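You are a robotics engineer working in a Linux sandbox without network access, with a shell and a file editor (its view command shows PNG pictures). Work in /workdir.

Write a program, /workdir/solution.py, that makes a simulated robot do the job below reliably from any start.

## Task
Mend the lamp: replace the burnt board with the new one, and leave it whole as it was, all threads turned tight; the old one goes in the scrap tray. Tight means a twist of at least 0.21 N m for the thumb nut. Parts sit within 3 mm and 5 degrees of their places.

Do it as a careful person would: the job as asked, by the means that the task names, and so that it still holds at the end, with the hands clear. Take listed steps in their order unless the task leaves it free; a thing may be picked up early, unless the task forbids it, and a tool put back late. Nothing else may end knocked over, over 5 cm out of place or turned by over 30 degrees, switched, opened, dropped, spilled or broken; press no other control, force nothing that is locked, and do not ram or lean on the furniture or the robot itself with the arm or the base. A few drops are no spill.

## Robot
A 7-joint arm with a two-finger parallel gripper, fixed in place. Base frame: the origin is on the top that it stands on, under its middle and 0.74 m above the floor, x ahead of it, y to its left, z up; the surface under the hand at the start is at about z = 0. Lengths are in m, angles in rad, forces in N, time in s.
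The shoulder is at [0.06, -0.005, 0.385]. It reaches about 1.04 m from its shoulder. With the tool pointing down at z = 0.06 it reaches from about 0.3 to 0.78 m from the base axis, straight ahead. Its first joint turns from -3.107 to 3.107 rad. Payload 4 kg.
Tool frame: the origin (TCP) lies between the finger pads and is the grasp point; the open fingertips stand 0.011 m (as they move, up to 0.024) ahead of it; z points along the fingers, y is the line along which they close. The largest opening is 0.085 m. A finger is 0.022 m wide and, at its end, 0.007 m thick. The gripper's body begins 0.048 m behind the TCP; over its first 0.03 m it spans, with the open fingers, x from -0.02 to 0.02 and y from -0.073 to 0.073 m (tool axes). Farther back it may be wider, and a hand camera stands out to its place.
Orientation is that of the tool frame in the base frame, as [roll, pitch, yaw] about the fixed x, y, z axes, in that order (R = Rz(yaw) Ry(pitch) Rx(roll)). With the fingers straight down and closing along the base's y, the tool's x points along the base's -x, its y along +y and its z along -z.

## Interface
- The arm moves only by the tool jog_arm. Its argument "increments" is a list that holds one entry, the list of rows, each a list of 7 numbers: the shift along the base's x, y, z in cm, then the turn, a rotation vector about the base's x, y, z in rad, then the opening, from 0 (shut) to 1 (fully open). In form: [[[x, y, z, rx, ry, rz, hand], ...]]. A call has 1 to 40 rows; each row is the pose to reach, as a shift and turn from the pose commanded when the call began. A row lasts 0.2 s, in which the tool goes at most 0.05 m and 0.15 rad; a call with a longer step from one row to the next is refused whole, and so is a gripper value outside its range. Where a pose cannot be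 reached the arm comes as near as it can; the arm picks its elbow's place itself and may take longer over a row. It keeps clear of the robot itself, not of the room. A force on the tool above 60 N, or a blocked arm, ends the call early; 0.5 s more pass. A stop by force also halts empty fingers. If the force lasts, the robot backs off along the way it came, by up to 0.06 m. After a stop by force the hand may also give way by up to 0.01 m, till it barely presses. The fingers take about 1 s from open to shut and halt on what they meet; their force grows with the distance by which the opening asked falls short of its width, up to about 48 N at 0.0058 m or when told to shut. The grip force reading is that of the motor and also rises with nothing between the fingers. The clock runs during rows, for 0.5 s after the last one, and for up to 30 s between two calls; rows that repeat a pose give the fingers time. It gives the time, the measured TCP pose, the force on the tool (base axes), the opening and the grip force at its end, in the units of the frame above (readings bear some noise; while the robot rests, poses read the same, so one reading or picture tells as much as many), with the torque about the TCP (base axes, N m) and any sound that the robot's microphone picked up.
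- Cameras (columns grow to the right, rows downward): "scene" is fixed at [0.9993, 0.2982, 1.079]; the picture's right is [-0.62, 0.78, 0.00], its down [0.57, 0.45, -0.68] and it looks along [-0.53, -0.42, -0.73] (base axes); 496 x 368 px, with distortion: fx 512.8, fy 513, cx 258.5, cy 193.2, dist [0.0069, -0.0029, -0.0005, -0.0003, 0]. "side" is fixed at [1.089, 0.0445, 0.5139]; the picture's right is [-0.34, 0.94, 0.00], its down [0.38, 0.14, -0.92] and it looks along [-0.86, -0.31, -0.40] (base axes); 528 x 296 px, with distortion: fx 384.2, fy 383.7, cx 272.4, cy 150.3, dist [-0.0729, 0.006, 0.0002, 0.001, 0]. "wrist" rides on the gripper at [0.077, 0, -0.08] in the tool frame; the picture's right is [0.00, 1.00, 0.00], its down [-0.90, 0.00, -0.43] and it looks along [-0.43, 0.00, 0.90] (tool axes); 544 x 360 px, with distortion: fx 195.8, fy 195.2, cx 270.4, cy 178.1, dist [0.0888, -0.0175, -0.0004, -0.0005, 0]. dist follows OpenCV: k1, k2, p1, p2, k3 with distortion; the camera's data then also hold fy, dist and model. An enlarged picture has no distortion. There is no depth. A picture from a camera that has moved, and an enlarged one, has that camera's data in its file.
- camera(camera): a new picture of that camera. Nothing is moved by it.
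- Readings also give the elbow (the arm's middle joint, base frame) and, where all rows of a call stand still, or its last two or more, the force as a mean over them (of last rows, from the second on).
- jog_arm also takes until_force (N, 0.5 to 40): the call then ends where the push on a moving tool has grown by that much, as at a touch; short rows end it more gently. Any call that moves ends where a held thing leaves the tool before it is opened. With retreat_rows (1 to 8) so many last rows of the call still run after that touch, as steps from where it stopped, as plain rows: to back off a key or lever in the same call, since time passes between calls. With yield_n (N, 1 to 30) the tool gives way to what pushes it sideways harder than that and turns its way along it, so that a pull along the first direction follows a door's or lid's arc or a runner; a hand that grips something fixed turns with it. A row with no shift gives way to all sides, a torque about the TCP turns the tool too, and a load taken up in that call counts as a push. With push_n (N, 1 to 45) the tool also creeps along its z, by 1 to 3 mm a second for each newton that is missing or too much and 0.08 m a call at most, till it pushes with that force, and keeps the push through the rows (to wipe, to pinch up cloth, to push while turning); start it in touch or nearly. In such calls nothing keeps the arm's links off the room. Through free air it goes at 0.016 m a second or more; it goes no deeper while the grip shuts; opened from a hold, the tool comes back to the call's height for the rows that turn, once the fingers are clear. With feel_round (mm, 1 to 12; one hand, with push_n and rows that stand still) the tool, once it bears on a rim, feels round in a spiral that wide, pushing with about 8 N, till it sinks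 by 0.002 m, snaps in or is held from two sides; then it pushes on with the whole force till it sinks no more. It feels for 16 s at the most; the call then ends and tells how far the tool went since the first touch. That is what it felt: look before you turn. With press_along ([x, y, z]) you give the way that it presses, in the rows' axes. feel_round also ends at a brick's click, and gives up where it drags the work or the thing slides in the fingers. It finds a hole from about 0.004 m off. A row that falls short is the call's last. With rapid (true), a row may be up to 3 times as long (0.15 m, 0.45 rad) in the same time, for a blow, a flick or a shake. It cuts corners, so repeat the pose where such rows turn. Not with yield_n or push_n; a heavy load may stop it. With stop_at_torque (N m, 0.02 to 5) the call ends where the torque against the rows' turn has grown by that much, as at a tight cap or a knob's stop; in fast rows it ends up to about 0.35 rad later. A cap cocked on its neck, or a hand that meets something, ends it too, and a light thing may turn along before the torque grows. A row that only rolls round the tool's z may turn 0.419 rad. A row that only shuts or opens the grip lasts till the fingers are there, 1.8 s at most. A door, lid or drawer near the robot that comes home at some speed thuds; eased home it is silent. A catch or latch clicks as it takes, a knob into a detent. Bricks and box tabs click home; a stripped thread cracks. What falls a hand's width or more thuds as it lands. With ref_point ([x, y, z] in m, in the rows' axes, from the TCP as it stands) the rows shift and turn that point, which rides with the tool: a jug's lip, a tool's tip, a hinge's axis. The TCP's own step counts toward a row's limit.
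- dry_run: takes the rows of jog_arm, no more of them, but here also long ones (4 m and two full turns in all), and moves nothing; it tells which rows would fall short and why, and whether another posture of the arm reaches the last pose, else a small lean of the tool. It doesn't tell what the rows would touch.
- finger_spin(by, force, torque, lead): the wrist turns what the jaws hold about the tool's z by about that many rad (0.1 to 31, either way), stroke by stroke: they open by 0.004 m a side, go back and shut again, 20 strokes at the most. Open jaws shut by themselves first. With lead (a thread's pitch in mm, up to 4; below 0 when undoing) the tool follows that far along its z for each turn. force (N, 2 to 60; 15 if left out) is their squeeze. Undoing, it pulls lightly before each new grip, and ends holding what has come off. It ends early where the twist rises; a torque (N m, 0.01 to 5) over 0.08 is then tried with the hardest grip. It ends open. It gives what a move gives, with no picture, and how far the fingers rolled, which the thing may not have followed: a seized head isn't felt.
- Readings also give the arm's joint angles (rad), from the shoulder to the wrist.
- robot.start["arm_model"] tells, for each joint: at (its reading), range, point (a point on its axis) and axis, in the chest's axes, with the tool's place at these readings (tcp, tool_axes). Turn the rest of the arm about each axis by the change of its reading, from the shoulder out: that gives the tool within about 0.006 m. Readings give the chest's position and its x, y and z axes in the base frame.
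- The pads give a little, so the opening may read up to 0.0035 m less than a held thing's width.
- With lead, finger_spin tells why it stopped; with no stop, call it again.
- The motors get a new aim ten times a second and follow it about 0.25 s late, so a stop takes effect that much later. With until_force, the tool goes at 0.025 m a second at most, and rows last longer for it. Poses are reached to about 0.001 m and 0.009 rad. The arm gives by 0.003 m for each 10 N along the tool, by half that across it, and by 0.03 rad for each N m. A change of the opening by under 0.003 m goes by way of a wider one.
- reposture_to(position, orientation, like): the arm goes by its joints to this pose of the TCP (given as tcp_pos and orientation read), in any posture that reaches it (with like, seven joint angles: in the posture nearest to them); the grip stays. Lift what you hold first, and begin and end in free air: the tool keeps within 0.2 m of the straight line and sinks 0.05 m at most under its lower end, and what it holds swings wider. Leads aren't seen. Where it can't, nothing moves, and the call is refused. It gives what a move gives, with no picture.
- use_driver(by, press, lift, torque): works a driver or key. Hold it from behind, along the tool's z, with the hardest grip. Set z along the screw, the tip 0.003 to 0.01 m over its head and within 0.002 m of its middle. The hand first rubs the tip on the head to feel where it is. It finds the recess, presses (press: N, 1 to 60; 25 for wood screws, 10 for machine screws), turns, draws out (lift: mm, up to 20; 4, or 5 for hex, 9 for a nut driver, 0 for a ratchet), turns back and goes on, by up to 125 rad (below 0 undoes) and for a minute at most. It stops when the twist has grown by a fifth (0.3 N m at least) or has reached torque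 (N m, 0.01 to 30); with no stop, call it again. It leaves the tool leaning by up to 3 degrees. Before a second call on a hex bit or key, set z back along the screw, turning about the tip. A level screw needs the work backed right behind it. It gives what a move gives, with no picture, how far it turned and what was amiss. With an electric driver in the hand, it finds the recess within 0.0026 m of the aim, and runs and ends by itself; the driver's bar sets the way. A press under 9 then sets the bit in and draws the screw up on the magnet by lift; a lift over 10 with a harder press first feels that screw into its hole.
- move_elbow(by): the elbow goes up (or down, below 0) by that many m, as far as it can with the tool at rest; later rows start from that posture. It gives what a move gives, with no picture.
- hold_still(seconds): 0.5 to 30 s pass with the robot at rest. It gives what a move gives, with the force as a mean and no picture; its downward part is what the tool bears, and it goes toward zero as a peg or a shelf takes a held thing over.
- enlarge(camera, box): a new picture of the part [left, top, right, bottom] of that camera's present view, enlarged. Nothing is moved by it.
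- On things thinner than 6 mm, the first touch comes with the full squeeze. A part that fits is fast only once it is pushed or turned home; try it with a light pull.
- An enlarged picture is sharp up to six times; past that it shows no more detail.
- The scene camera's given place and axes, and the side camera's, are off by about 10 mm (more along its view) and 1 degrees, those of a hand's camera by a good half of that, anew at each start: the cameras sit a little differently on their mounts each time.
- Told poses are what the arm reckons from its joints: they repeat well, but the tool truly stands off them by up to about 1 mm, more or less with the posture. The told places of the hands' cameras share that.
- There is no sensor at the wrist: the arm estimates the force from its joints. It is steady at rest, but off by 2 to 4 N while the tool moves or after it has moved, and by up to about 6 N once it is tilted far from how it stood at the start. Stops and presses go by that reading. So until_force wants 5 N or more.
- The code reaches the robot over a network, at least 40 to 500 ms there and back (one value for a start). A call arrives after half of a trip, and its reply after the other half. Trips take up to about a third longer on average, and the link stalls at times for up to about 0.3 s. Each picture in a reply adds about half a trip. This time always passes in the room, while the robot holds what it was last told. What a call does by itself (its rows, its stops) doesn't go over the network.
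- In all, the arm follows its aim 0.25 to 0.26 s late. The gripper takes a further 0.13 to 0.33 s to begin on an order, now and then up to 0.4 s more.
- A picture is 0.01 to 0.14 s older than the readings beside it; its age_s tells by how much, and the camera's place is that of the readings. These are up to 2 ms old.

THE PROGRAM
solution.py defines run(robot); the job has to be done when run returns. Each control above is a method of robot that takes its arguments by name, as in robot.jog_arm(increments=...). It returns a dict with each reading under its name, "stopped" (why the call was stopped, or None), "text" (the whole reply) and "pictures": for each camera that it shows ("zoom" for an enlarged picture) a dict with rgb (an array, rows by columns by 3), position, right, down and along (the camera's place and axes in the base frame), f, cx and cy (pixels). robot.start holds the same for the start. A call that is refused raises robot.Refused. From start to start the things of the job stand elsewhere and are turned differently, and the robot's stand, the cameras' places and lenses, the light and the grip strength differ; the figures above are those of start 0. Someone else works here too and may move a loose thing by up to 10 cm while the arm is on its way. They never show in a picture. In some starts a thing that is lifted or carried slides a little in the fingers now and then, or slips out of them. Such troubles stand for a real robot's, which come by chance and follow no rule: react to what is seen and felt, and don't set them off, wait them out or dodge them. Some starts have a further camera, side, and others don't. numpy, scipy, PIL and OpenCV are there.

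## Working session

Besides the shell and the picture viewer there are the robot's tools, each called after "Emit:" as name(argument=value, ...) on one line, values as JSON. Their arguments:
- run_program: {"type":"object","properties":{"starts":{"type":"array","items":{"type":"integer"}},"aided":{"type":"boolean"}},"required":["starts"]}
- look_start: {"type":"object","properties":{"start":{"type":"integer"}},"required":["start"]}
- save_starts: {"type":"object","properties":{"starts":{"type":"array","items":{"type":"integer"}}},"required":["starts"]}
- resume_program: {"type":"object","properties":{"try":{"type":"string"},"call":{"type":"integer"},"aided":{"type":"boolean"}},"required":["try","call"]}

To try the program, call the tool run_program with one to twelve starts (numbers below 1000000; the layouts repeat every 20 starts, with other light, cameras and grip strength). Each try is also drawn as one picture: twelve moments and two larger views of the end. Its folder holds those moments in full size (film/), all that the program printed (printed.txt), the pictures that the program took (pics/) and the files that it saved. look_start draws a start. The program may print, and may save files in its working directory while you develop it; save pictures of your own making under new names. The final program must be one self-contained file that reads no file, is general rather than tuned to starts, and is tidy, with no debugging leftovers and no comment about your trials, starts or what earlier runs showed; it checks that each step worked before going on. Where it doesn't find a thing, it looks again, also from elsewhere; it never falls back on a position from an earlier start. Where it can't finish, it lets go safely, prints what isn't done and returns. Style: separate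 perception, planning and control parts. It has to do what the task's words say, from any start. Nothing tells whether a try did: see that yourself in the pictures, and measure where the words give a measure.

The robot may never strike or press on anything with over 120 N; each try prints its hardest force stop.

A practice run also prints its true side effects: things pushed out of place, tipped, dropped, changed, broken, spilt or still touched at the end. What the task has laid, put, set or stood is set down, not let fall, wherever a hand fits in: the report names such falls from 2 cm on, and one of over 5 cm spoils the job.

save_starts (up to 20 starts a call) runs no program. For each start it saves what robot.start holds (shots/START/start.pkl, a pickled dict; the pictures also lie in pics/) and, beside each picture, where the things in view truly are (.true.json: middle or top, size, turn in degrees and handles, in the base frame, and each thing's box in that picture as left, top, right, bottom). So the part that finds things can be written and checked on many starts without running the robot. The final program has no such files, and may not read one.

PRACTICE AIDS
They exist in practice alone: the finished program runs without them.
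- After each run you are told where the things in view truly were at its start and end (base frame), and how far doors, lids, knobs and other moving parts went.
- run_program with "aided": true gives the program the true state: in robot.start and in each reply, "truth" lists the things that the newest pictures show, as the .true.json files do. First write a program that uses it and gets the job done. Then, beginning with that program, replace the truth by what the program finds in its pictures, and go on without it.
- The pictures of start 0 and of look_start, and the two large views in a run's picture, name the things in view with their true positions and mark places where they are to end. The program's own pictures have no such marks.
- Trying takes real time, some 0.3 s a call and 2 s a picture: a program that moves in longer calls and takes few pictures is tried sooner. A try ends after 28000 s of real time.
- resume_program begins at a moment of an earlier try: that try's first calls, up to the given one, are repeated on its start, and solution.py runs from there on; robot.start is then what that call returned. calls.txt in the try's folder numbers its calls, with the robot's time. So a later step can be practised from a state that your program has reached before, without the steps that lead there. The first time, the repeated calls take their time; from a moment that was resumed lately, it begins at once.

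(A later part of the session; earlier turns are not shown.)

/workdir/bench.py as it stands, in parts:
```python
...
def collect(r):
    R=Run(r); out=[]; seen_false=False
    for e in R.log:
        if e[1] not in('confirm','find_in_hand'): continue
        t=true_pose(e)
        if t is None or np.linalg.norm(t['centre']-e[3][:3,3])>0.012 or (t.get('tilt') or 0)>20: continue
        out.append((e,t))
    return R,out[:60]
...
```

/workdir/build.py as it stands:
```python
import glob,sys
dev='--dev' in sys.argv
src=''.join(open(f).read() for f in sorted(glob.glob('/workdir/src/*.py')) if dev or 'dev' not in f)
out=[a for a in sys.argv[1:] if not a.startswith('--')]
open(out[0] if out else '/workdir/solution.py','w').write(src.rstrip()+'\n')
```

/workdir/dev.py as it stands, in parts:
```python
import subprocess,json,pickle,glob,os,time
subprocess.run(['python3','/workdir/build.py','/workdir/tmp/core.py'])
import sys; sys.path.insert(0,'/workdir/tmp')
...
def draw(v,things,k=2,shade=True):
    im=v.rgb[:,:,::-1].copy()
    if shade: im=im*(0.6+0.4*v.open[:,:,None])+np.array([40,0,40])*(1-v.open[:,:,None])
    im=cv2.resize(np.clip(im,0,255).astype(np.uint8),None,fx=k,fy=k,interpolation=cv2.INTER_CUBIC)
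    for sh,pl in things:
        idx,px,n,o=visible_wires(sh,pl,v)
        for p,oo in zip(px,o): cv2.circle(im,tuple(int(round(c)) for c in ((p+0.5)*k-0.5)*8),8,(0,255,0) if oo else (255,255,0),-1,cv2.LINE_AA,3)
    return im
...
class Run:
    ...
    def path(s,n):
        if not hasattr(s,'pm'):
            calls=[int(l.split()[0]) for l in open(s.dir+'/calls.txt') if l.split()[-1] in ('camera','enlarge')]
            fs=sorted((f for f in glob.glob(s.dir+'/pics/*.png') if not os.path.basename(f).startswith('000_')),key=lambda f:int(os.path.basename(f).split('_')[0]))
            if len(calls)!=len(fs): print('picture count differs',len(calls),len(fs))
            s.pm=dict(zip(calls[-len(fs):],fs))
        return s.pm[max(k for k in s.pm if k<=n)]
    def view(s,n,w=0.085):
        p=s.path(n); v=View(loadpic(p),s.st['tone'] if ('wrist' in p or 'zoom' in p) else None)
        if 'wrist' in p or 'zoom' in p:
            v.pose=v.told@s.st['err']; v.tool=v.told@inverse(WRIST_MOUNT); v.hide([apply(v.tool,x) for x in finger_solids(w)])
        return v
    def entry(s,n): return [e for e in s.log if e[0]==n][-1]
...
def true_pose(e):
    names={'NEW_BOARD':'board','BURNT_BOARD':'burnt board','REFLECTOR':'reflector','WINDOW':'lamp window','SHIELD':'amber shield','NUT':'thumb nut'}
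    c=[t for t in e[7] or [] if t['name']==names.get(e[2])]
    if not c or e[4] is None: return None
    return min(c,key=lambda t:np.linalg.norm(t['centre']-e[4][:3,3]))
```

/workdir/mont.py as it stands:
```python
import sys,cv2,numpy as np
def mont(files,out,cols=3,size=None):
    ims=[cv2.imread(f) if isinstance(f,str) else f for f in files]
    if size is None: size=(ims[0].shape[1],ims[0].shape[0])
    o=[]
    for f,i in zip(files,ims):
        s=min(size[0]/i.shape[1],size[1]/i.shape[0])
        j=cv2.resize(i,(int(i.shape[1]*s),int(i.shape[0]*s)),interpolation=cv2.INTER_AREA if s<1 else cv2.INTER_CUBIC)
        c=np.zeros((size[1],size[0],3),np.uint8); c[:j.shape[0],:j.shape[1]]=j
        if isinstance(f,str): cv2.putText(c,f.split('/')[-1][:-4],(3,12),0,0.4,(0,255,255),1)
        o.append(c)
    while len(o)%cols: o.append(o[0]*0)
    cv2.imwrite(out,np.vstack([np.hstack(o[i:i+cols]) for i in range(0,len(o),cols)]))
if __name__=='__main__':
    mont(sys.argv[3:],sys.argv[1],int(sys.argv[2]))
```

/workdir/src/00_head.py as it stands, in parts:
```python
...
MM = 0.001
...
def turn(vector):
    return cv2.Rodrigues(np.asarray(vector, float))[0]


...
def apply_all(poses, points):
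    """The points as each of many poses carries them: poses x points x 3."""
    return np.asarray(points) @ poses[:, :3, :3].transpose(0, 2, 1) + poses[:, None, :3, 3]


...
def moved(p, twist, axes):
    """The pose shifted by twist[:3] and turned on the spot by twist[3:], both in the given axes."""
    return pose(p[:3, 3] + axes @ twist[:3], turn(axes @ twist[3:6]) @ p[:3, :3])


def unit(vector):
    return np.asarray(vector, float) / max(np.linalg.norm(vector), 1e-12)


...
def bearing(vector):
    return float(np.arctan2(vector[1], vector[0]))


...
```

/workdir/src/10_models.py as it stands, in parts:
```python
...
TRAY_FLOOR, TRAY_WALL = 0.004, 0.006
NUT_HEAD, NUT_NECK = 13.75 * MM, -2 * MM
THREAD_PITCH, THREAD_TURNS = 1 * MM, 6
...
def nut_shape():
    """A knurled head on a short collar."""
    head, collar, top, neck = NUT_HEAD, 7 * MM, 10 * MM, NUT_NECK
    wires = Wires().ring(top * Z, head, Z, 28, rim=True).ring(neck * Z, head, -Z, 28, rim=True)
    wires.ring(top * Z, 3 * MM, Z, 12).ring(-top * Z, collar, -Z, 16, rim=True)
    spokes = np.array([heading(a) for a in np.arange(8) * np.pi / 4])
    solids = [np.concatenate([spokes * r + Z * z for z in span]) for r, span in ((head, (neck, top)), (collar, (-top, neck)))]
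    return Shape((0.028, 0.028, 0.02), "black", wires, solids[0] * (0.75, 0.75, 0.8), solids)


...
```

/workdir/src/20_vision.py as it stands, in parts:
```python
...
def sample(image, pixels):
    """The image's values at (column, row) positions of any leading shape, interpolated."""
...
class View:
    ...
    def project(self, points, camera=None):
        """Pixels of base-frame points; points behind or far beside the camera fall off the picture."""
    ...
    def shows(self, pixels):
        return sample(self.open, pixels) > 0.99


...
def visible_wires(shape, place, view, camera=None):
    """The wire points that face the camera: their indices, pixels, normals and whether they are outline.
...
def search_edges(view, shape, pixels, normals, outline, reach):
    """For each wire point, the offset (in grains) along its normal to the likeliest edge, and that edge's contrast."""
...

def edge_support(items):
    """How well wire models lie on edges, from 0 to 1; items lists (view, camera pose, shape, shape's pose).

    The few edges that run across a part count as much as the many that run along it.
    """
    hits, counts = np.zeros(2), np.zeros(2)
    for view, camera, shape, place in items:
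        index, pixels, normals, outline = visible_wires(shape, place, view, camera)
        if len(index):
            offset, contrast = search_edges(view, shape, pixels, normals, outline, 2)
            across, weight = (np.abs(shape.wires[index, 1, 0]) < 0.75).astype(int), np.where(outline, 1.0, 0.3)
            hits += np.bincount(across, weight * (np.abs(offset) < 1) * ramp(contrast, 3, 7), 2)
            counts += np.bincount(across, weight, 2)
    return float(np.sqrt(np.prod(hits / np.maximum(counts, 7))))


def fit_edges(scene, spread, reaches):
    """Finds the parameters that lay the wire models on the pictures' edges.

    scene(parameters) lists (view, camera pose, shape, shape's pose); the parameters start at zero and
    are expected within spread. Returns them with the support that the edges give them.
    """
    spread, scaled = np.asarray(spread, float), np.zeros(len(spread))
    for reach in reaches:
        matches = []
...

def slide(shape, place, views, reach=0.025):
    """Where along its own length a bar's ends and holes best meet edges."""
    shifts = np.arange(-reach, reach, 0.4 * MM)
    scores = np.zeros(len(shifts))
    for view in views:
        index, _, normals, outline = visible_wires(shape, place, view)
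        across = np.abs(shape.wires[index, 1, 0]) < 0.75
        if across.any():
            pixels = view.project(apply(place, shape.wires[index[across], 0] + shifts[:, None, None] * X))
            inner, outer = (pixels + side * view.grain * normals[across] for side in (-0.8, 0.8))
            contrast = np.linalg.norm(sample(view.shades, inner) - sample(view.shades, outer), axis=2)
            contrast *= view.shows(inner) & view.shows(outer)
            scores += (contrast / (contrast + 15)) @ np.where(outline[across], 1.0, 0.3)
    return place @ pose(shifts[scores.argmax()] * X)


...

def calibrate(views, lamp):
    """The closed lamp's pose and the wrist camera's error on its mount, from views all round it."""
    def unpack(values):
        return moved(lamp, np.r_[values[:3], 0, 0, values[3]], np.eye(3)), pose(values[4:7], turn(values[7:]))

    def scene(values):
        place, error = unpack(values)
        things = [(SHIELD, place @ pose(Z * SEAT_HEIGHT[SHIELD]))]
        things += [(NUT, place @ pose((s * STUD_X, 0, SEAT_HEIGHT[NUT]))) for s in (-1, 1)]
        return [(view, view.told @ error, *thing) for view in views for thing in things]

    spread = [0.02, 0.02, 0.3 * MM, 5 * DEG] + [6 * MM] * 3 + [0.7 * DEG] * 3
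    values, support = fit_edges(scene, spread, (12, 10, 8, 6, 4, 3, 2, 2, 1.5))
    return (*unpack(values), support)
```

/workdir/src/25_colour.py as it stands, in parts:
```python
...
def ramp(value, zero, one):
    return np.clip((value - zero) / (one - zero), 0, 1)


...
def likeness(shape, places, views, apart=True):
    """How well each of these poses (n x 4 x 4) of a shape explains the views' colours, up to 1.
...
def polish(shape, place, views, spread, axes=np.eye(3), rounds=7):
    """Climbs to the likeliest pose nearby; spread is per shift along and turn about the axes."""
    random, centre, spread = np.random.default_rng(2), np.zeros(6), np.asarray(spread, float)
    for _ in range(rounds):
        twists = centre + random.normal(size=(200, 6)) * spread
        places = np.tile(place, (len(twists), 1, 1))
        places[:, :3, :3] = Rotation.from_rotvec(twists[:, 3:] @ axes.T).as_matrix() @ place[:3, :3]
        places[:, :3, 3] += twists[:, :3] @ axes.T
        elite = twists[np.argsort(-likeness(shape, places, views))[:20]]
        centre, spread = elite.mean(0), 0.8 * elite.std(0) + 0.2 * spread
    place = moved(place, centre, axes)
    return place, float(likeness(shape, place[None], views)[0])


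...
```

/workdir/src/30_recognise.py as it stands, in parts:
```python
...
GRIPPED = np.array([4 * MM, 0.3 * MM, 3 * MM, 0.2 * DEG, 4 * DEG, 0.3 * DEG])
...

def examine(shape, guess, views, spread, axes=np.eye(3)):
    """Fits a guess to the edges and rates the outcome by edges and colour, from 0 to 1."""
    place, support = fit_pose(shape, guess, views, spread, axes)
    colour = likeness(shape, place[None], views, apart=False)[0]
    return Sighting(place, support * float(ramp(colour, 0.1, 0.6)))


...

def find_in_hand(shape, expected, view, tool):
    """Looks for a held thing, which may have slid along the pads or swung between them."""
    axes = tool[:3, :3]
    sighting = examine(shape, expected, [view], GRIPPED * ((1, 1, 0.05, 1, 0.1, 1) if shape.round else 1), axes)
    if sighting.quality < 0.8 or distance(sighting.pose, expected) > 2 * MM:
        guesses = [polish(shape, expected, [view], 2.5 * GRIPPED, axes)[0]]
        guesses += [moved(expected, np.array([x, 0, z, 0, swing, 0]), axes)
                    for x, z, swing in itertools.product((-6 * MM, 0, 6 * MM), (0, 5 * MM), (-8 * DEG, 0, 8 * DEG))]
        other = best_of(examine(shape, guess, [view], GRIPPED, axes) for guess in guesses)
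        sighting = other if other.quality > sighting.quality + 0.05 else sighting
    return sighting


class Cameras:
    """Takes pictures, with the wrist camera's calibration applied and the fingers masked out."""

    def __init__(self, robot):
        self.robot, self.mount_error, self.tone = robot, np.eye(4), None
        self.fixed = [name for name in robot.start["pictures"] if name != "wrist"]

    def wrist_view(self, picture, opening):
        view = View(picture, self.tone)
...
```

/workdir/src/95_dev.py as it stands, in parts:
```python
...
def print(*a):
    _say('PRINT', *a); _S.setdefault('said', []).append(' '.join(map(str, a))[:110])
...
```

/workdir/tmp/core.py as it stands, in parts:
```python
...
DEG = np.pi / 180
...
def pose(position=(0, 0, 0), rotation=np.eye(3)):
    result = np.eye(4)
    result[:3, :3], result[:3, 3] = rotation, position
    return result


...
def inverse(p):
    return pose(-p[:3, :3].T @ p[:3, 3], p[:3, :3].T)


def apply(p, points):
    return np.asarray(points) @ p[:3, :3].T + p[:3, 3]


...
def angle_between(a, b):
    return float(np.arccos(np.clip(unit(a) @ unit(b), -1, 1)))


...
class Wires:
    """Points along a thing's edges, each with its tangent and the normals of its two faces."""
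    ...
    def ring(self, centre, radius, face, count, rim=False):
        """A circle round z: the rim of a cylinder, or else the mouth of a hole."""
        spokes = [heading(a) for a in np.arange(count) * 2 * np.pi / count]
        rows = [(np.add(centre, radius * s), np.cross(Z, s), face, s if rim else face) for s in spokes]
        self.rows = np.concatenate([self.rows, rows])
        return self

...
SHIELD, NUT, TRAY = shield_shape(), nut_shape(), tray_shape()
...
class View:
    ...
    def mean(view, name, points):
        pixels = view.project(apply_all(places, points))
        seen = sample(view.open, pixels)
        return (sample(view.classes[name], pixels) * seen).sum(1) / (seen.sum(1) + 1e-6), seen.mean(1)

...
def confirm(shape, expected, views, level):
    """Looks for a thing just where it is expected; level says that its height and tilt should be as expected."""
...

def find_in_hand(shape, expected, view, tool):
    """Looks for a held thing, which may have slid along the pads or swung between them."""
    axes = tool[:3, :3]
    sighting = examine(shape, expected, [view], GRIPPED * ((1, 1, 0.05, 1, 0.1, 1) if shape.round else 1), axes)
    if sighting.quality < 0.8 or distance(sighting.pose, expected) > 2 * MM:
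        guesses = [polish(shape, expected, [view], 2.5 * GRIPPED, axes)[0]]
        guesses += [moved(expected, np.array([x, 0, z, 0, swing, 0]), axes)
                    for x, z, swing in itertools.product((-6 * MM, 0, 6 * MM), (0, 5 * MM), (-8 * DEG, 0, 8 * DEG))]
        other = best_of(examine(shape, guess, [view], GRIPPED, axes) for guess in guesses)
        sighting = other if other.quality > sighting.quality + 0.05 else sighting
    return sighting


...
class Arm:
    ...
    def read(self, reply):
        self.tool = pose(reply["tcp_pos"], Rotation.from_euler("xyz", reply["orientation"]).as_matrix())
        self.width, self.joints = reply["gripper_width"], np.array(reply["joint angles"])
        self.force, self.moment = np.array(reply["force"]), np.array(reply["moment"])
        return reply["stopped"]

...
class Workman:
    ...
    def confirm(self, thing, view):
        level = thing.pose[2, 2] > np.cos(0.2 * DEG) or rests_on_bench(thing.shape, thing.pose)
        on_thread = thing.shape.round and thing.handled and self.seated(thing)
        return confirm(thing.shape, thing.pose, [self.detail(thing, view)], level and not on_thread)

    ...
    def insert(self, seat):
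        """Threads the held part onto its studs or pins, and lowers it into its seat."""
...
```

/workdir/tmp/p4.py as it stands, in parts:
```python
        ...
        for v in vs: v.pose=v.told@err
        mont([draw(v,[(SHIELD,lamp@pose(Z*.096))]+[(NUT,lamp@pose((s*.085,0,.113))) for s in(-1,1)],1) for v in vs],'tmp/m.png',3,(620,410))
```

```bash
cd /workdir && cat > tmp/p5.py <<'E'
import sys; sys.path.insert(0,'/workdir')
from dev import *
ims=[]
for a in sys.argv[1:]:
    r,n=a.split(':'); R=Run('014_'+r); e=R.entry(int(n)); v=R.view(e[0],e[6]); sh=getattr(core,e[2]); t=true_pose(e)
    s=find_in_hand(sh,e[3],v,v.tool) if e[1]=='find_in_hand' else confirm(sh,e[3],[v],True)
    print(a,'guess',((e[3][:3,3]-t['centre'])*1000).round(1),'fit',((s.pose[:3,3]-t['centre'])*1000).round(1),round(s.quality,2),'tilt',round(angle_between(s.pose[:3,2],Z)/DEG,1),t.get('tilt'))
    im=draw(v,[(sh,s.pose)],1); cv2.putText(im,a,(5,20),0,0.6,(0,255,255),1); ims.append(im)
mont(ims,'tmp/m.png',3,(620,420))
E
python3 tmp/p5.py start8:108 start9:106 start16:222 start0:397 start4:376 start5:271
```

```text
start8:108 guess [-0.7  0.6  0.6] fit [-4.  -0.7 -3.8] 0.71 tilt 2.0 1
start9:106 guess [-0.3  1.2 -1.1] fit [-2.1  2.2 -2.8] 0.67 tilt 3.8 1
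start16:222 guess [ 2.  -2.5 -3.7] fit [ 1.7 -1.9 -3.5] 0.67 tilt 0.1 20
start0:397 guess [ 0.7 -0.5 -4.4] fit [-0.4 -0.3 -5.2] 0.78 tilt 1.7 7
start4:376 guess [ 0.3 -0.7  3.8] fit [-1.4 -0.9  1.5] 0.77 tilt 3.1 0
start5:271 guess [-1.4 -0.1 -0. ] fit [-1.5 -0.   3.3] 0.9 tilt 0.5 0
```

View /workdir/tmp/m.png

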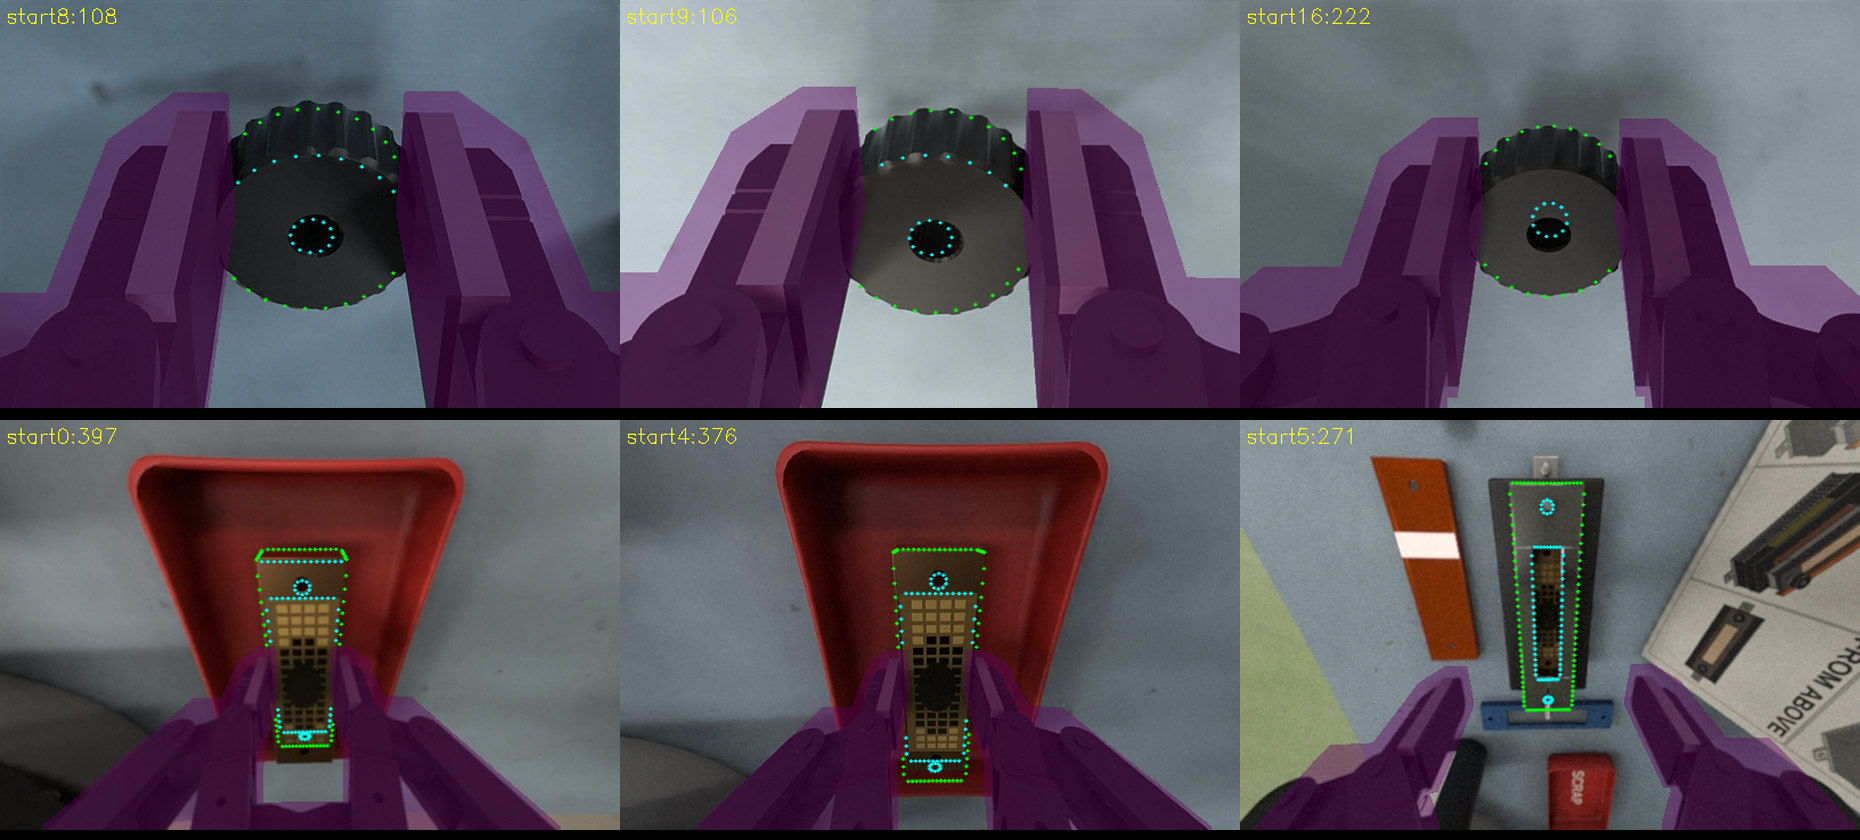

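```bash
cd /workdir && cat > tmp/p6.py <<'E'
import sys; sys.path.insert(0,'/workdir')
from dev import *
for r in sys.argv[1:]:
    R=Run(r); out=[]; prev=None
    for e in R.log:
        if e[1]!='find_in_hand': continue
        t=true_pose(e)
        if t is None: continue
        tool=R.view(e[0],e[6]).tool
        g=apply(inverse(tool),t['centre'])*1000
        if prev is not None and prev[0]==e[2] and e[0]-prev[1]<9:
            d=g-prev[2]
            if np.linalg.norm(d)>1.8 or abs((t.get('tilt') or 0)-prev[3])>2: out.append('%s@%d d=%s tilt %s->%s lean %.0f'%(e[2][:5],e[0],d.round(1),prev[3],t.get('tilt'),angle_between(tool[:3,2],-Z)/DEG))
        prev=(e[2],e[0],g,t.get('tilt') or 0)
    print(r,out)
E
python3 tmp/p6.py 014_start0 014_start2 014_start3 014_start4 014_start5 014_start6 014_start8 014_start9 014_start16; grep -E "^\[2(0|1|2|3)[0-9] " runs/014_start16/printed.txt | cut -c1-170
```

```text
014_start0 ['NUT@162 d=[-0.3  0.6  0.1] tilt 0->5 lean 5', 'REFLE@352 d=[-0.4 -0.3  3.9] tilt 0->0 lean 0', 'BURNT@397 d=[-0.3 -0.8  0.2] tilt 0->7 lean 9', 'BURNT@433 d=[-0.   0.1  2.6] tilt 0->0 lean 0']
014_start2 ['WINDO@267 d=[-0.8  0.3  3.5] tilt 0->0 lean 1']
014_start3 []
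014_start4 ['WINDO@270 d=[-0.8 -0.5  4.5] tilt 0->0 lean 1', 'BURNT@348 d=[-0.7  0.7  5.4] tilt 1->8 lean 9', 'BURNT@376 d=[-0.  -1.   3.6] tilt 0->0 lean 1', 'BURNT@383 d=[0.1 0.9 0.3] tilt 0->8 lean 11']
014_start5 ['NUT@108 d=[ 3.4 -0.1 -1. ] tilt 0->0 lean 0', 'NUT@208 d=[ 2.6 -0.3  0.6] tilt 1->1 lean 0', 'WINDO@261 d=[ 0.5 -1.8  0.4] tilt 0->0 lean 0']
014_start6 []
014_start8 ['NUT@203 d=[-2.1 -1.  -0.3] tilt 1->1 lean 0', 'SHIEL@230 d=[-0.4 -0.2  4.8] tilt 0->1 lean 1', 'WINDO@257 d=[0.7 0.1 5.6] tilt 0->1 lean 1']
014_start9 []
014_start16 ['NUT@113 d=[-0.8  1.4 -0.9] tilt 0->0 lean 0', 'NUT@222 d=[ 0.2 -1.5  0.7] tilt 0->20 lean 20', 'BURNT@357 d=[-2.  -0.6  3.8] tilt 0->1 lean 29']
[210 449s]    find_in_hand NUT (195.6 391.0 130.9 y44.3 t0.3) q0.89 err [ 0.6  0.  -0.1] yaw 13.3 true tilt 0 from (194.6 391.0 130.9 y44.3 t0.3)
[210 449s]    -> grip x0.0 y0.1 z16.9 pitch -0.0 w0.0277
[214 457s]    find_in_hand NUT (200.9 268.8 21.4 y-73.1 t20.0) q0.75 err [-2.1 -3.2 -3.6] yaw 15.9 true tilt 0 from (202.4 271.4 23.8 y-75.4 t0.2)
[214 457s]    -> grip x-3.0 y0.3 z19.3 pitch 20.2 w0.0277
[215 461s]     jog_arm {}  ['out of reach, approached as far as the arm can: row 3 (row 3: joint 4 at its end (1 is at the shoulder); short by 0.002 m and 0.122 rad)'] z4
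[216 462s]     jog_arm {}  ['out of reach, approached as far as the arm can: row 1 (row 1: joint 4 at its end (1 is at the shoulder); short by 0.001 m and 0.052 rad)'] z4
[217 463s]     jog_arm {}  ['out of reach, approached as far as the arm can: row 1 (row 1: joint 4 at its end (1 is at the shoulder); short by 0.001 m and 0.122 rad)'] z4
[217 463s] recover q [ 0.6  1.2 -0.8  2.5 -0.9 -0.9  0.9]
[222 471s]    find_in_hand NUT (191.6 282.2 24.2 y-14.9 t10.2) q0.84 err [ 1.6 -1.8 -3.8] yaw 12.1 true tilt 20 from (192.0 281.5 24.3 y-15.4 t0.1)
[222 471s]    -> grip x-2.3 y0.3 z19.7 pitch 10.1 w0.0277
[224 476s]     jog_arm {'until_force': 6.0} stopped in row 6: the force on the tool changed by as much as was asked; the commanded pos [] z27.2 F [-1.8, -1.8, 0.8] Mz -0.
[234 494s]    confirm NUT (189.5 287.4 10.0 y-15.2 t0.0) q0.96 err [-0.5  0.4 -0. ] yaw 13.8 true tilt 0 from (192.0 282.0 10.0 y-15.2 t0.0)
[237 500s]    confirm SHIELD (256.2 451.5 96.0 y44.8 t0.0) q1.00 err [ 0.2  0.5 -0. ] yaw -0.2 true tilt 0 from (256.2 451.5 96.0 y44.8 t0.0)
[237 500s] take shield (256.2 451.5 110.8 y44.8 t180.0) 0.08 q [ 0.8  0.8 -0.7  1.6 -2.6 -0.9  2.3]
```

```bash
cd /workdir && grep -E "^\[3(3|4|5|6|7|8|9)[0-9] " runs/014_start4/printed.txt | grep -v "confirm" | sed -e 's/: the force on the tool.*\[\] / /' -e 's/out of reach, approached as far as the arm can//' -e 's/(1 is at the shoulder)//' | cut -c1-165 | head -30
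```

```text
[338 569s]    find_in_hand BURNT_BOARD (548.4 -187.8 75.5 y0.5 t1.2) q0.72 err [-1.6  0.2 -2.5] yaw 0.5 true tilt 0 from (549.5 -187.9 77.9 y0.5 t0.1)
[338 569s]    -> grip x-0.8 y-0.1 z18.8 pitch 1.4 w0.0360
[341 578s]    find_in_hand BURNT_BOARD (170.7 -241.3 30.1 y0.7 t7.8) q0.71 err [-1.3 -0.3  0.1] yaw 0.7 true tilt 1 from (170.1 -241.2 27.4 y0.7 t0.2)
[341 578s]    -> grip x-0.2 y0.0 z16.2 pitch 9.4 w0.0360
[343 580s]     jog_arm {'until_force': 6.0} stopped in row 2 z38.9 F [3.1, 0.7, -3.3] Mz -0.11 w 0.036
[343 580s] recover q [-1.3  0.9  0.1  2.5  0.7 -0.4  0.7]
[348 594s]    find_in_hand BURNT_BOARD (701.0 23.6 15.5 y0.8 t4.8) q0.77 err [ 1.   0.6 -2.5] yaw 0.8 true tilt 8 from (698.7 23.4 23.2 y0.4 t0.2)
[348 594s]    -> grip x0.9 y-0.2 z24.2 pitch 4.6 w0.0360
[350 598s]     jog_arm {'until_force': 6.0} stopped in row 6 z33.6 F [1.3, 3.0, -1.4] Mz -0.08 w 0.036
[358 608s] take burnt board (698.9 22.3 25.4 y0.3 t180.0) 0.058 q [-0.1  1.1 -0.3  1.   0.3  1.  -0.2]
[372 624s]    find_in_hand BURNT_BOARD (699.3 22.9 23.3 y0.4 t0.3) q1.00 err [ 0.3 -0.1  0.3] yaw 0.4 true tilt 0 from (699.2 23.0 23.3 y0.3 t0.1)
[372 624s]    -> grip x0.7 y0.1 z15.9 pitch 0.4 w0.0360
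[376 635s]    find_in_hand BURNT_BOARD (167.5 -240.7 24.7 y0.7 t10.9) q0.63 err [-1.5 -0.7  1.7] yaw -0.3 true tilt 0 from (169.3 -240.7 26.8 y0.7 t0.1)
[376 635s]    -> grip x-1.0 y0.1 z18.0 pitch 11.5 w0.0360
[378 638s]     jog_arm {'until_force': 6.0} stopped in row 3 z43.1 F [1.9, 0.0, -2.0] Mz 0.0 w 0.036
[378 638s] recover q [-1.3  0.9  0.1  2.5  0.8 -0.4  0.6]
[383 651s]    find_in_hand BURNT_BOARD (701.0 22.7 21.1 y0.6 t7.6) q0.86 err [-0.  -0.3  0.1] yaw 0.6 true tilt 8 from (699.3 22.8 22.7 y0.4 t0.2)
[383 651s]    -> grip x0.3 y0.1 z19.9 pitch 3.8 w0.0360
[385 654s]     jog_arm {'until_force': 6.0} stopped in row 6 z29.1 F [1.0, 1.2, -0.8] Mz -0.01 w 0.036
[393 664s] take burnt board (699.0 24.0 25.3 y1.0 t180.0) 0.058 q [-0.1  1.1 -0.4  1.   0.4  1.1 -0.2]
```

```bash
cd /workdir && python3 - <<'E'
s=open('src/20_vision.py').read()
a=s.index('def slide'); b=s.index('def calibrate')
new='''def edge_scores(shape, place, others, views):
    """A quick rating of many poses close to one pose, by the contrast across their wires."""
    sums, counts = np.zeros((len(others), 2)), np.zeros(2)
    for view in views:
        index, _, normals, outline = visible_wires(shape, place, view)
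        if len(index):
            pixels = view.project(apply_all(others, shape.wires[index, 0]))
            inner, outer = (pixels + side * view.grain * normals for side in (-1.2, 1.2))
            contrast = np.linalg.norm(sample(view.shades, inner) - sample(view.shades, outer), axis=2)
            contrast *= view.shows(inner) & view.shows(outer)
            weights = wire_weights(shape, index, outline)
            sums, counts = sums + (contrast / (contrast + 15)) @ weights, counts + weights.sum(0)
    return np.sqrt(np.prod(sums / np.maximum(counts, 7), axis=1))


def fit_pose(shape, guess, views, spread, axes):
    """Refines a thing's pose; spread says how far it may shift along and turn about the axes.

    Where the plain fit is weak, it is started again from the best of many poses round it.
    """
    def fit(start, reaches):
        twist, support = fit_edges(lambda t: [(v, v.pose, shape, moved(start, t, axes)) for v in views], spread, reaches)
        return moved(start, twist, axes), support

    place, support = fit(guess, (6, 4, 3, 2, 2))
    if support < 0.9:
        scatter = spread * ((1, 1, 1, 1, 1, 0) if shape.round else (2, 0.05, 1.3, 0.3, 1.7, 0.05))
        twists = np.random.default_rng(0).normal(size=(2500, 6)) * scatter
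        others = moved_all(place, twists, axes)
        scores = edge_scores(shape, place, others, views)
        for _ in range(3):
            best = scores.argmax()
            other, other_support = fit(others[best], (3, 2, 2))
            if other_support > support + 0.03:
                place, support = other, other_support
            scores[np.linalg.norm((twists - twists[best]) * (1, 1, 1, 0.05, 0.05, 0.05), axis=1) < 3 * MM] = 0
    return place, support


'''
s=s[:a]+new+s[b:]
a=s.index('def edge_support'); b=s.index('def fit_edges')
s=s[:a]+'''def wire_weights(shape, index, outline):
    """What each wire point counts among the edges that run along a part and among those across it."""
    along = np.abs(shape.wires[index, 1, 0]) > 0.75
    return np.column_stack([along, ~along]) * np.where(outline, 1.0, 0.3)[:, None]


def edge_support(items):
    """How well wire models lie on edges, from 0 to 1; items lists (view, camera pose, shape, shape's pose).

    The few edges that run across a part count as much as the many that run along it.
    """
    hits, counts = np.zeros(2), np.zeros(2)
    for view, camera, shape, place in items:
        index, pixels, normals, outline = visible_wires(shape, place, view, camera)
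        if len(index):
            offset, contrast = search_edges(view, shape, pixels, normals, outline, 2)
            weights = wire_weights(shape, index, outline)
            hits, counts = hits + (ramp(np.abs(offset), 1.4, 0.6) * ramp(contrast, 3, 7)) @ weights, counts + weights.sum(0)
    return float(np.sqrt(np.prod(hits / np.maximum(counts, 7))))


'''+s[b:]
open('src/20_vision.py','w').write(s)
s=open('src/00_head.py').read()
s=s.replace('''def unit(vector):''','''def moved_all(p, twists, axes):
    poses = np.tile(p, (len(twists), 1, 1))
    poses[:, :3, :3] = Rotation.from_rotvec(twists[:, 3:] @ axes.T).as_matrix() @ p[:3, :3]
    poses[:, :3, 3] += twists[:, :3] @ axes.T
    return poses


def unit(vector):''')
open('src/00_head.py','w').write(s)
s=open('src/25_colour.py').read()
s=s.replace('''        places = np.tile(place, (len(twists), 1, 1))
        places[:, :3, :3] = Rotation.from_rotvec(twists[:, 3:] @ axes.T).as_matrix() @ place[:3, :3]
        places[:, :3, 3] += twists[:, :3] @ axes.T
        elite = twists[np.argsort(-likeness(shape, places, views))[:20]]
''','''        elite = twists[np.argsort(-likeness(shape, moved_all(place, twists, axes), views))[:20]]
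''')
open('src/25_colour.py','w').write(s)
s=open('src/30_recognise.py').read()
s=s.replace('''def examine(shape, guess, views, spread, axes=np.eye(3)):
    """Fits a guess to the edges and rates the outcome by edges and colour, from 0 to 1."""
''','''def examine(shape, guess, views, spread, axes=None):
    """Fits a guess to the edges and rates the outcome by edges and colour, from 0 to 1."""
    axes = turn(Z * bearing(guess[:3, 0])) if axes is None else axes
''')
a=s.index('def find_in_hand'); b=s.index('class Cameras')
s=s[:a]+'''def find_in_hand(shape, expected, view, tool):
    """Looks for a held thing, which may have slid along the pads or swung between them."""
    axes = tool[:3, :3]
    sighting = examine(shape, expected, [view], GRIPPED * NUTK if shape.round else GRIPPED, axes)
    if sighting.quality < 0.7:
        other = examine(shape, polish(shape, expected, [view], 3 * GRIPPED, axes)[0], [view], GRIPPED, axes)
        sighting = other if other.quality > sighting.quality + 0.1 else sighting
    return sighting


NUTK = np.array((1, 1, 0.05, 1, 0.5, 1))


'''+s[b:]
open('src/30_recognise.py','w').write(s)
E
time python3 bench.py
```

```text
confirm      BURNT_BOARD  n 50 q min/10/50 [0.75 0.78 0.86] err 50/90/max [0.8 2.  3.9] | pert q10 0.78 bad 2 | neg max 0.74
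confirm      NEW_BOARD    n 16 q min/10/50 [0.83 0.91 0.94] err 50/90/max [0.8 1.  1. ] | pert q10 0.91 bad 0 | neg max 0.67
confirm      NUT          n 61 q min/10/50 [0.78 0.82 0.88] err 50/90/max [0.9 1.4 2. ] | pert q10 0.82 bad 0 | neg max 0.73
confirm      REFLECTOR    n 33 q min/10/50 [0.75 0.86 0.92] err 50/90/max [0.9 1.5 4.1] | pert q10 0.86 bad 1 | neg max 0.90
confirm      SHIELD       n 30 q min/10/50 [0.82 0.88 0.97] err 50/90/max [0.7 1.  1.7] | pert q10 0.88 bad 0 | neg max 0.91
confirm      WINDOW       n 32 q min/10/50 [0.86 0.91 0.95] err 50/90/max [1.1 1.5 1.7] | pert q10 0.92 bad 0 | neg max 0.98
find_in_hand BURNT_BOARD  n 37 q min/10/50 [0.75 0.81 0.89] err 50/90/max [1.2 2.9 6.6] | pert q10 0.81 bad 1 | neg max 0.00
find_in_hand NEW_BOARD    n  7 q min/10/50 [0.81 0.82 0.89] err 50/90/max [1.9 2.6 2.8] | pert q10 0.80 bad 0 | neg max 0.00
find_in_hand NUT          n 39 q min/10/50 [0.68 0.77 0.84] err 50/90/max [1.1 2.  4.4] | pert q10 0.68 bad 0 | neg max 0.00
find_in_hand REFLECTOR    n 22 q min/10/50 [0.74 0.85 0.9 ] err 50/90/max [1.6 2.3 2.6] | pert q10 0.84 bad 0 | neg max 0.00
find_in_hand SHIELD       n 20 q min/10/50 [0.89 0.92 0.96] err 50/90/max [1.3 1.8 2.4] | pert q10 0.88 bad 1 | neg max 0.00
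find_in_hand WINDOW       n 22 q min/10/50 [0.88 0.89 0.95] err 50/90/max [1.3 1.8 1.9] | pert q10 0.90 bad 0 | neg max 0.00
start0:404(BUR q0.81 e6.2) start4:376(BUR q0.75 e6.6) start5:271(REF q0.88 e4.1) start16:222(NUT q0.69 e4.4)
real	0m51.486s
user	1m32.937s
sys	0m7.929s
```

```bash
cd /workdir && cat > tmp/p7.py <<'E'
import sys; sys.path.insert(0,'/workdir')
from bench import *
data=[];negs=[]
for s in (0,2,3,4,5,6,8,9,16):
    R,items=collect('014_start%d'%s)
    for e,t in items:
        if e[2]=='NUT' and e[1]=='find_in_hand' and (t.get('tilt') or 0)<3: data.append((R.view(e[0],e[6]),t,e))
        if e[1]=='confirm' and len(sys.argv)>1:
            sh=getattr(core,e[2]); v=R.view(e[0],e[6]); g=e[3]
            for d in ((0.05,0),(-0.04,0.02),(0,0.045)):
                c=confirm(sh,moved(g,np.r_[d,0,0,0,0],g[:3,:3]),[v],True)
                if c.quality>0.45 and np.linalg.norm(c.pose[:3,3]-t['centre'])>0.005: negs.append('%d:%d %s z%.0f q%.2f off%.0f'%(s,e[0],e[2][:4],g[2,3]*1000,c.quality,1000*np.linalg.norm(c.pose[:3,3]-t['centre'])))
print(len(negs),'; '.join(negs[:40]))
def mk(head,top_r,hole,neck):
    core.NUT_HEAD=head*MM; core.NUT_NECK=neck*MM
    w=Wires().ring(0.01*Z,top_r*MM,Z,40,rim=True).ring(neck*MM*Z,head*MM,-Z,40,rim=True).ring(0.01*Z,hole*MM,Z,16)
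    core.NUT.wires=w.rows
for par in [(13.75,13.75,3,-2),(14,13.75,3,-2),(13.75,13.75,3.2,-2),(14,14,3.2,-2),(13.9,13.5,3.2,-2),(13.75,13.75,3.2,-2.5),(13.75,13.75,3.2,-1.5)]:
    mk(*par); E=[];Q=[]
    for v,t,e in data:
        g=pose(t['centre'],e[3][:3,:3]); ax=v.tool[:3,:3]
        s=examine(NUT,g,[v],GRIPPED*(1,1,1,1,.1,1),ax); E.append((s.pose[:3,3]-t['centre'])@ax*1000); Q.append(s.quality)
    E=np.array(E); print(par,'med',np.median(E,0).round(2),'sd',E.std(0).round(2),'q',np.mean(Q).round(3))
E
python3 tmp/p7.py neg
```

```text
43 0:71 NUT z113 q0.47 off51; 0:76 NUT z113 q0.45 off42; 0:341 REFL z80 q0.84 off41; 2:17 NUT z113 q0.59 off49; 2:254 WIND z93 q0.71 off38; 2:278 REFL z80 q0.77 off38; 2:282 REFL z80 q0.78 off37; 3:72 NUT z113 q0.52 off43; 3:314 WIND z6 q0.70 off39; 3:321 REFL z80 q0.86 off38; 3:405 NEW_ z10 q0.61 off5; 3:426 NEW_ z10 q0.62 off5; 4:17 NUT z113 q0.50 off48; 4:22 NUT z113 q0.71 off42; 4:229 SHIE z96 q0.73 off58; 4:285 REFL z80 q0.89 off39; 5:17 NUT z113 q0.73 off40; 5:22 NUT z113 q0.71 off42; 5:271 REFL z80 q0.71 off37; 5:275 REFL z80 q0.72 off35; 5:322 BURN z64 q0.57 off39; 5:344 BURN z13 q0.46 off29; 6:17 NUT z113 q0.49 off50; 6:22 NUT z113 q0.55 off44; 6:255 WIND z93 q0.67 off39; 6:273 WIND z6 q0.76 off39; 6:280 REFL z80 q0.90 off39; 6:336 BURN z10 q0.71 off30; 6:503 NUT z119 q0.55 off46; 6:614 NUT z113 q0.54 off46; 8:17 NUT z113 q0.46 off49; 8:238 SHIE z7 q0.94 off46; 8:241 WIND z93 q0.85 off39; 8:272 REFL z80 q0.88 off38; 9:314 BURN z64 q0.49 off24; 9:527 BURN z9 q0.61 off21; 9:580 BURN z9 q0.70 off32; 9:633 BURN z9 q0.62 off32; 9:686 BURN z9 q0.60 off32; 16:17 NUT z113 q0.60 off51
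(13.75, 13.75, 3, -2) med [-0.78  0.14  0.04] sd [0.87 0.46 0.52] q 0.809
(14, 13.75, 3, -2) med [-1.19  0.15  0.67] sd [0.83 0.5  0.51] q 0.834
(13.75, 13.75, 3.2, -2) med [-0.86  0.14  0.16] sd [0.81 0.48 0.52] q 0.828
(14, 14, 3.2, -2) med [-1.81  0.13  1.25] sd [0.92 0.5  0.6 ] q 0.809
(13.9, 13.5, 3.2, -2) med [-0.45  0.18 -0.25] sd [0.91 0.54 0.54] q 0.842
(13.75, 13.75, 3.2, -2.5) med [-1.23  0.18  0.63] sd [0.78 0.54 0.51] q 0.855
(13.75, 13.75, 3.2, -1.5) med [ 0.13  0.16 -0.44] sd [0.86 0.49 0.48] q 0.815
```

```bash
cd /workdir && python3 - <<'E'
s=open('src/10_models.py').read()
s=s.replace("NUT_HEAD, NUT_NECK = 13.75 * MM, -2 * MM","NUT_HEAD, NUT_NECK = 13.85 * MM, -2.2 * MM")
s=s.replace("""    wires = Wires().ring(top * Z, head, Z, 28, rim=True).ring(neck * Z, head, -Z, 28, rim=True)
    wires.ring(top * Z, 3 * MM, Z, 12)""","""    wires = Wires().ring(top * Z, head - 0.3 * MM, Z, 40, rim=True).ring(neck * Z, head, -Z, 40, rim=True)
    wires.ring(top * Z, 3.2 * MM, Z, 24).ring(-top * Z, 3.2 * MM, -Z, 24)""")
open('src/10_models.py','w').write(s)
E
cat > tmp/p8.py <<'E'
import sys; sys.path.insert(0,'/workdir')
from bench import *
data=[]
for s in (0,2,3,4,5,6,8,9,16):
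    R,items=collect('014_start%d'%s)
    data+=[(R.view(e[0],e[6]),t,e) for e,t in items if e[2]=='NUT' and e[1]=='find_in_hand' and (t.get('tilt') or 0)<3]
for k in ((1,1,.05,1,.5,1),(1,1,.6,1,.1,1),(1,1,.6,1,.5,1),(1,1,1,1,.2,1)):
  core.NUTK=np.array(k)
  for d in ((0,0),(3,0),(0,-4)):
    E=[];Q=[]
    for v,t,e in data:
        ax=v.tool[:3,:3]; g=pose(t['centre']+ax@(d[0],0,d[1])*MM,v.tool[:3,:3]@np.diag([1,-1,-1]))
        s=find_in_hand(NUT,g,v,v.tool); E.append((s.pose[:3,3]-t['centre'])@ax*1000); Q.append(s.quality)
    E=np.array(E); print(k,d,'med',np.median(E,0).round(2),'sd',E.std(0).round(2),'max',np.abs(E).max(0).round(1),'q',np.mean(Q).round(3))
ims=[]
for r,n,d in (('6',280,(-.04,.02)),('8',238,(0.05,0)),('8',238,(-.04,.02)),('4',22,(0,.045)),('5',17,(0,.045)),('5',17,(-.04,.02))):
    R=Run('014_start'+r); e=R.entry(n); sh=getattr(core,e[2]); v=R.view(n,e[6]); c=confirm(sh,moved(e[3],np.r_[d,0,0,0,0],e[3][:3,:3]),[v],True); im=draw(v,[(sh,c.pose)],1); cv2.putText(im,'%.2f'%c.quality,(5,20),0,0.6,(0,255,255),1); ims.append(im)
mont(ims,'tmp/m.png',3,(620,420))
E
python3 tmp/p8.py
```

```text
(1, 1, 0.05, 1, 0.5, 1) (0, 0) med [-0.71  0.19  0.  ] sd [0.85 0.48 0.1 ] max [2.7 1.2 0.4] q 0.805
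(1, 1, 0.05, 1, 0.5, 1) (3, 0) med [-0.75  0.19 -0.01] sd [1.01 0.47 0.31] max [4.5 1.2 1.7] q 0.806
(1, 1, 0.05, 1, 0.5, 1) (0, -4) med [ 3.02  0.18 -3.92] sd [3.59 0.46 3.21] max [16.6  1.1 13.6] q 0.703
(1, 1, 0.6, 1, 0.1, 1) (0, 0) med [-0.59  0.2  -0.12] sd [0.81 0.48 0.43] max [2.7 1.4 1. ] q 0.797
(1, 1, 0.6, 1, 0.1, 1) (3, 0) med [-0.53  0.23 -0.15] sd [0.77 0.46 0.52] max [2.4 1.2 1.7] q 0.795
(1, 1, 0.6, 1, 0.1, 1) (0, -4) med [-0.43  0.2  -0.36] sd [0.92 0.49 0.62] max [2.6 1.2 1.8] q 0.804
(1, 1, 0.6, 1, 0.5, 1) (0, 0) med [-0.81  0.22  0.1 ] sd [0.92 0.47 0.65] max [3.7 1.4 1.6] q 0.811
(1, 1, 0.6, 1, 0.5, 1) (3, 0) med [-0.77  0.25  0.  ] sd [0.89 0.45 0.66] max [3.  1.  1.6] q 0.805
(1, 1, 0.6, 1, 0.5, 1) (0, -4) med [-0.31  0.22 -0.29] sd [1.07 0.49 0.77] max [3.  1.2 2. ] q 0.813
(1, 1, 1, 1, 0.2, 1) (0, 0) med [-0.6   0.2   0.01] sd [0.83 0.49 0.54] max [2.7 1.4 1.1] q 0.809
(1, 1, 1, 1, 0.2, 1) (3, 0) med [-0.4   0.16 -0.08] sd [1.   0.45 0.75] max [2.8 1.  2. ] q 0.801
(1, 1, 1, 1, 0.2, 1) (0, -4) med [-0.55  0.21 -0.23] sd [2.76 0.47 2.31] max [16.6  1.1 13.6] q 0.804
```

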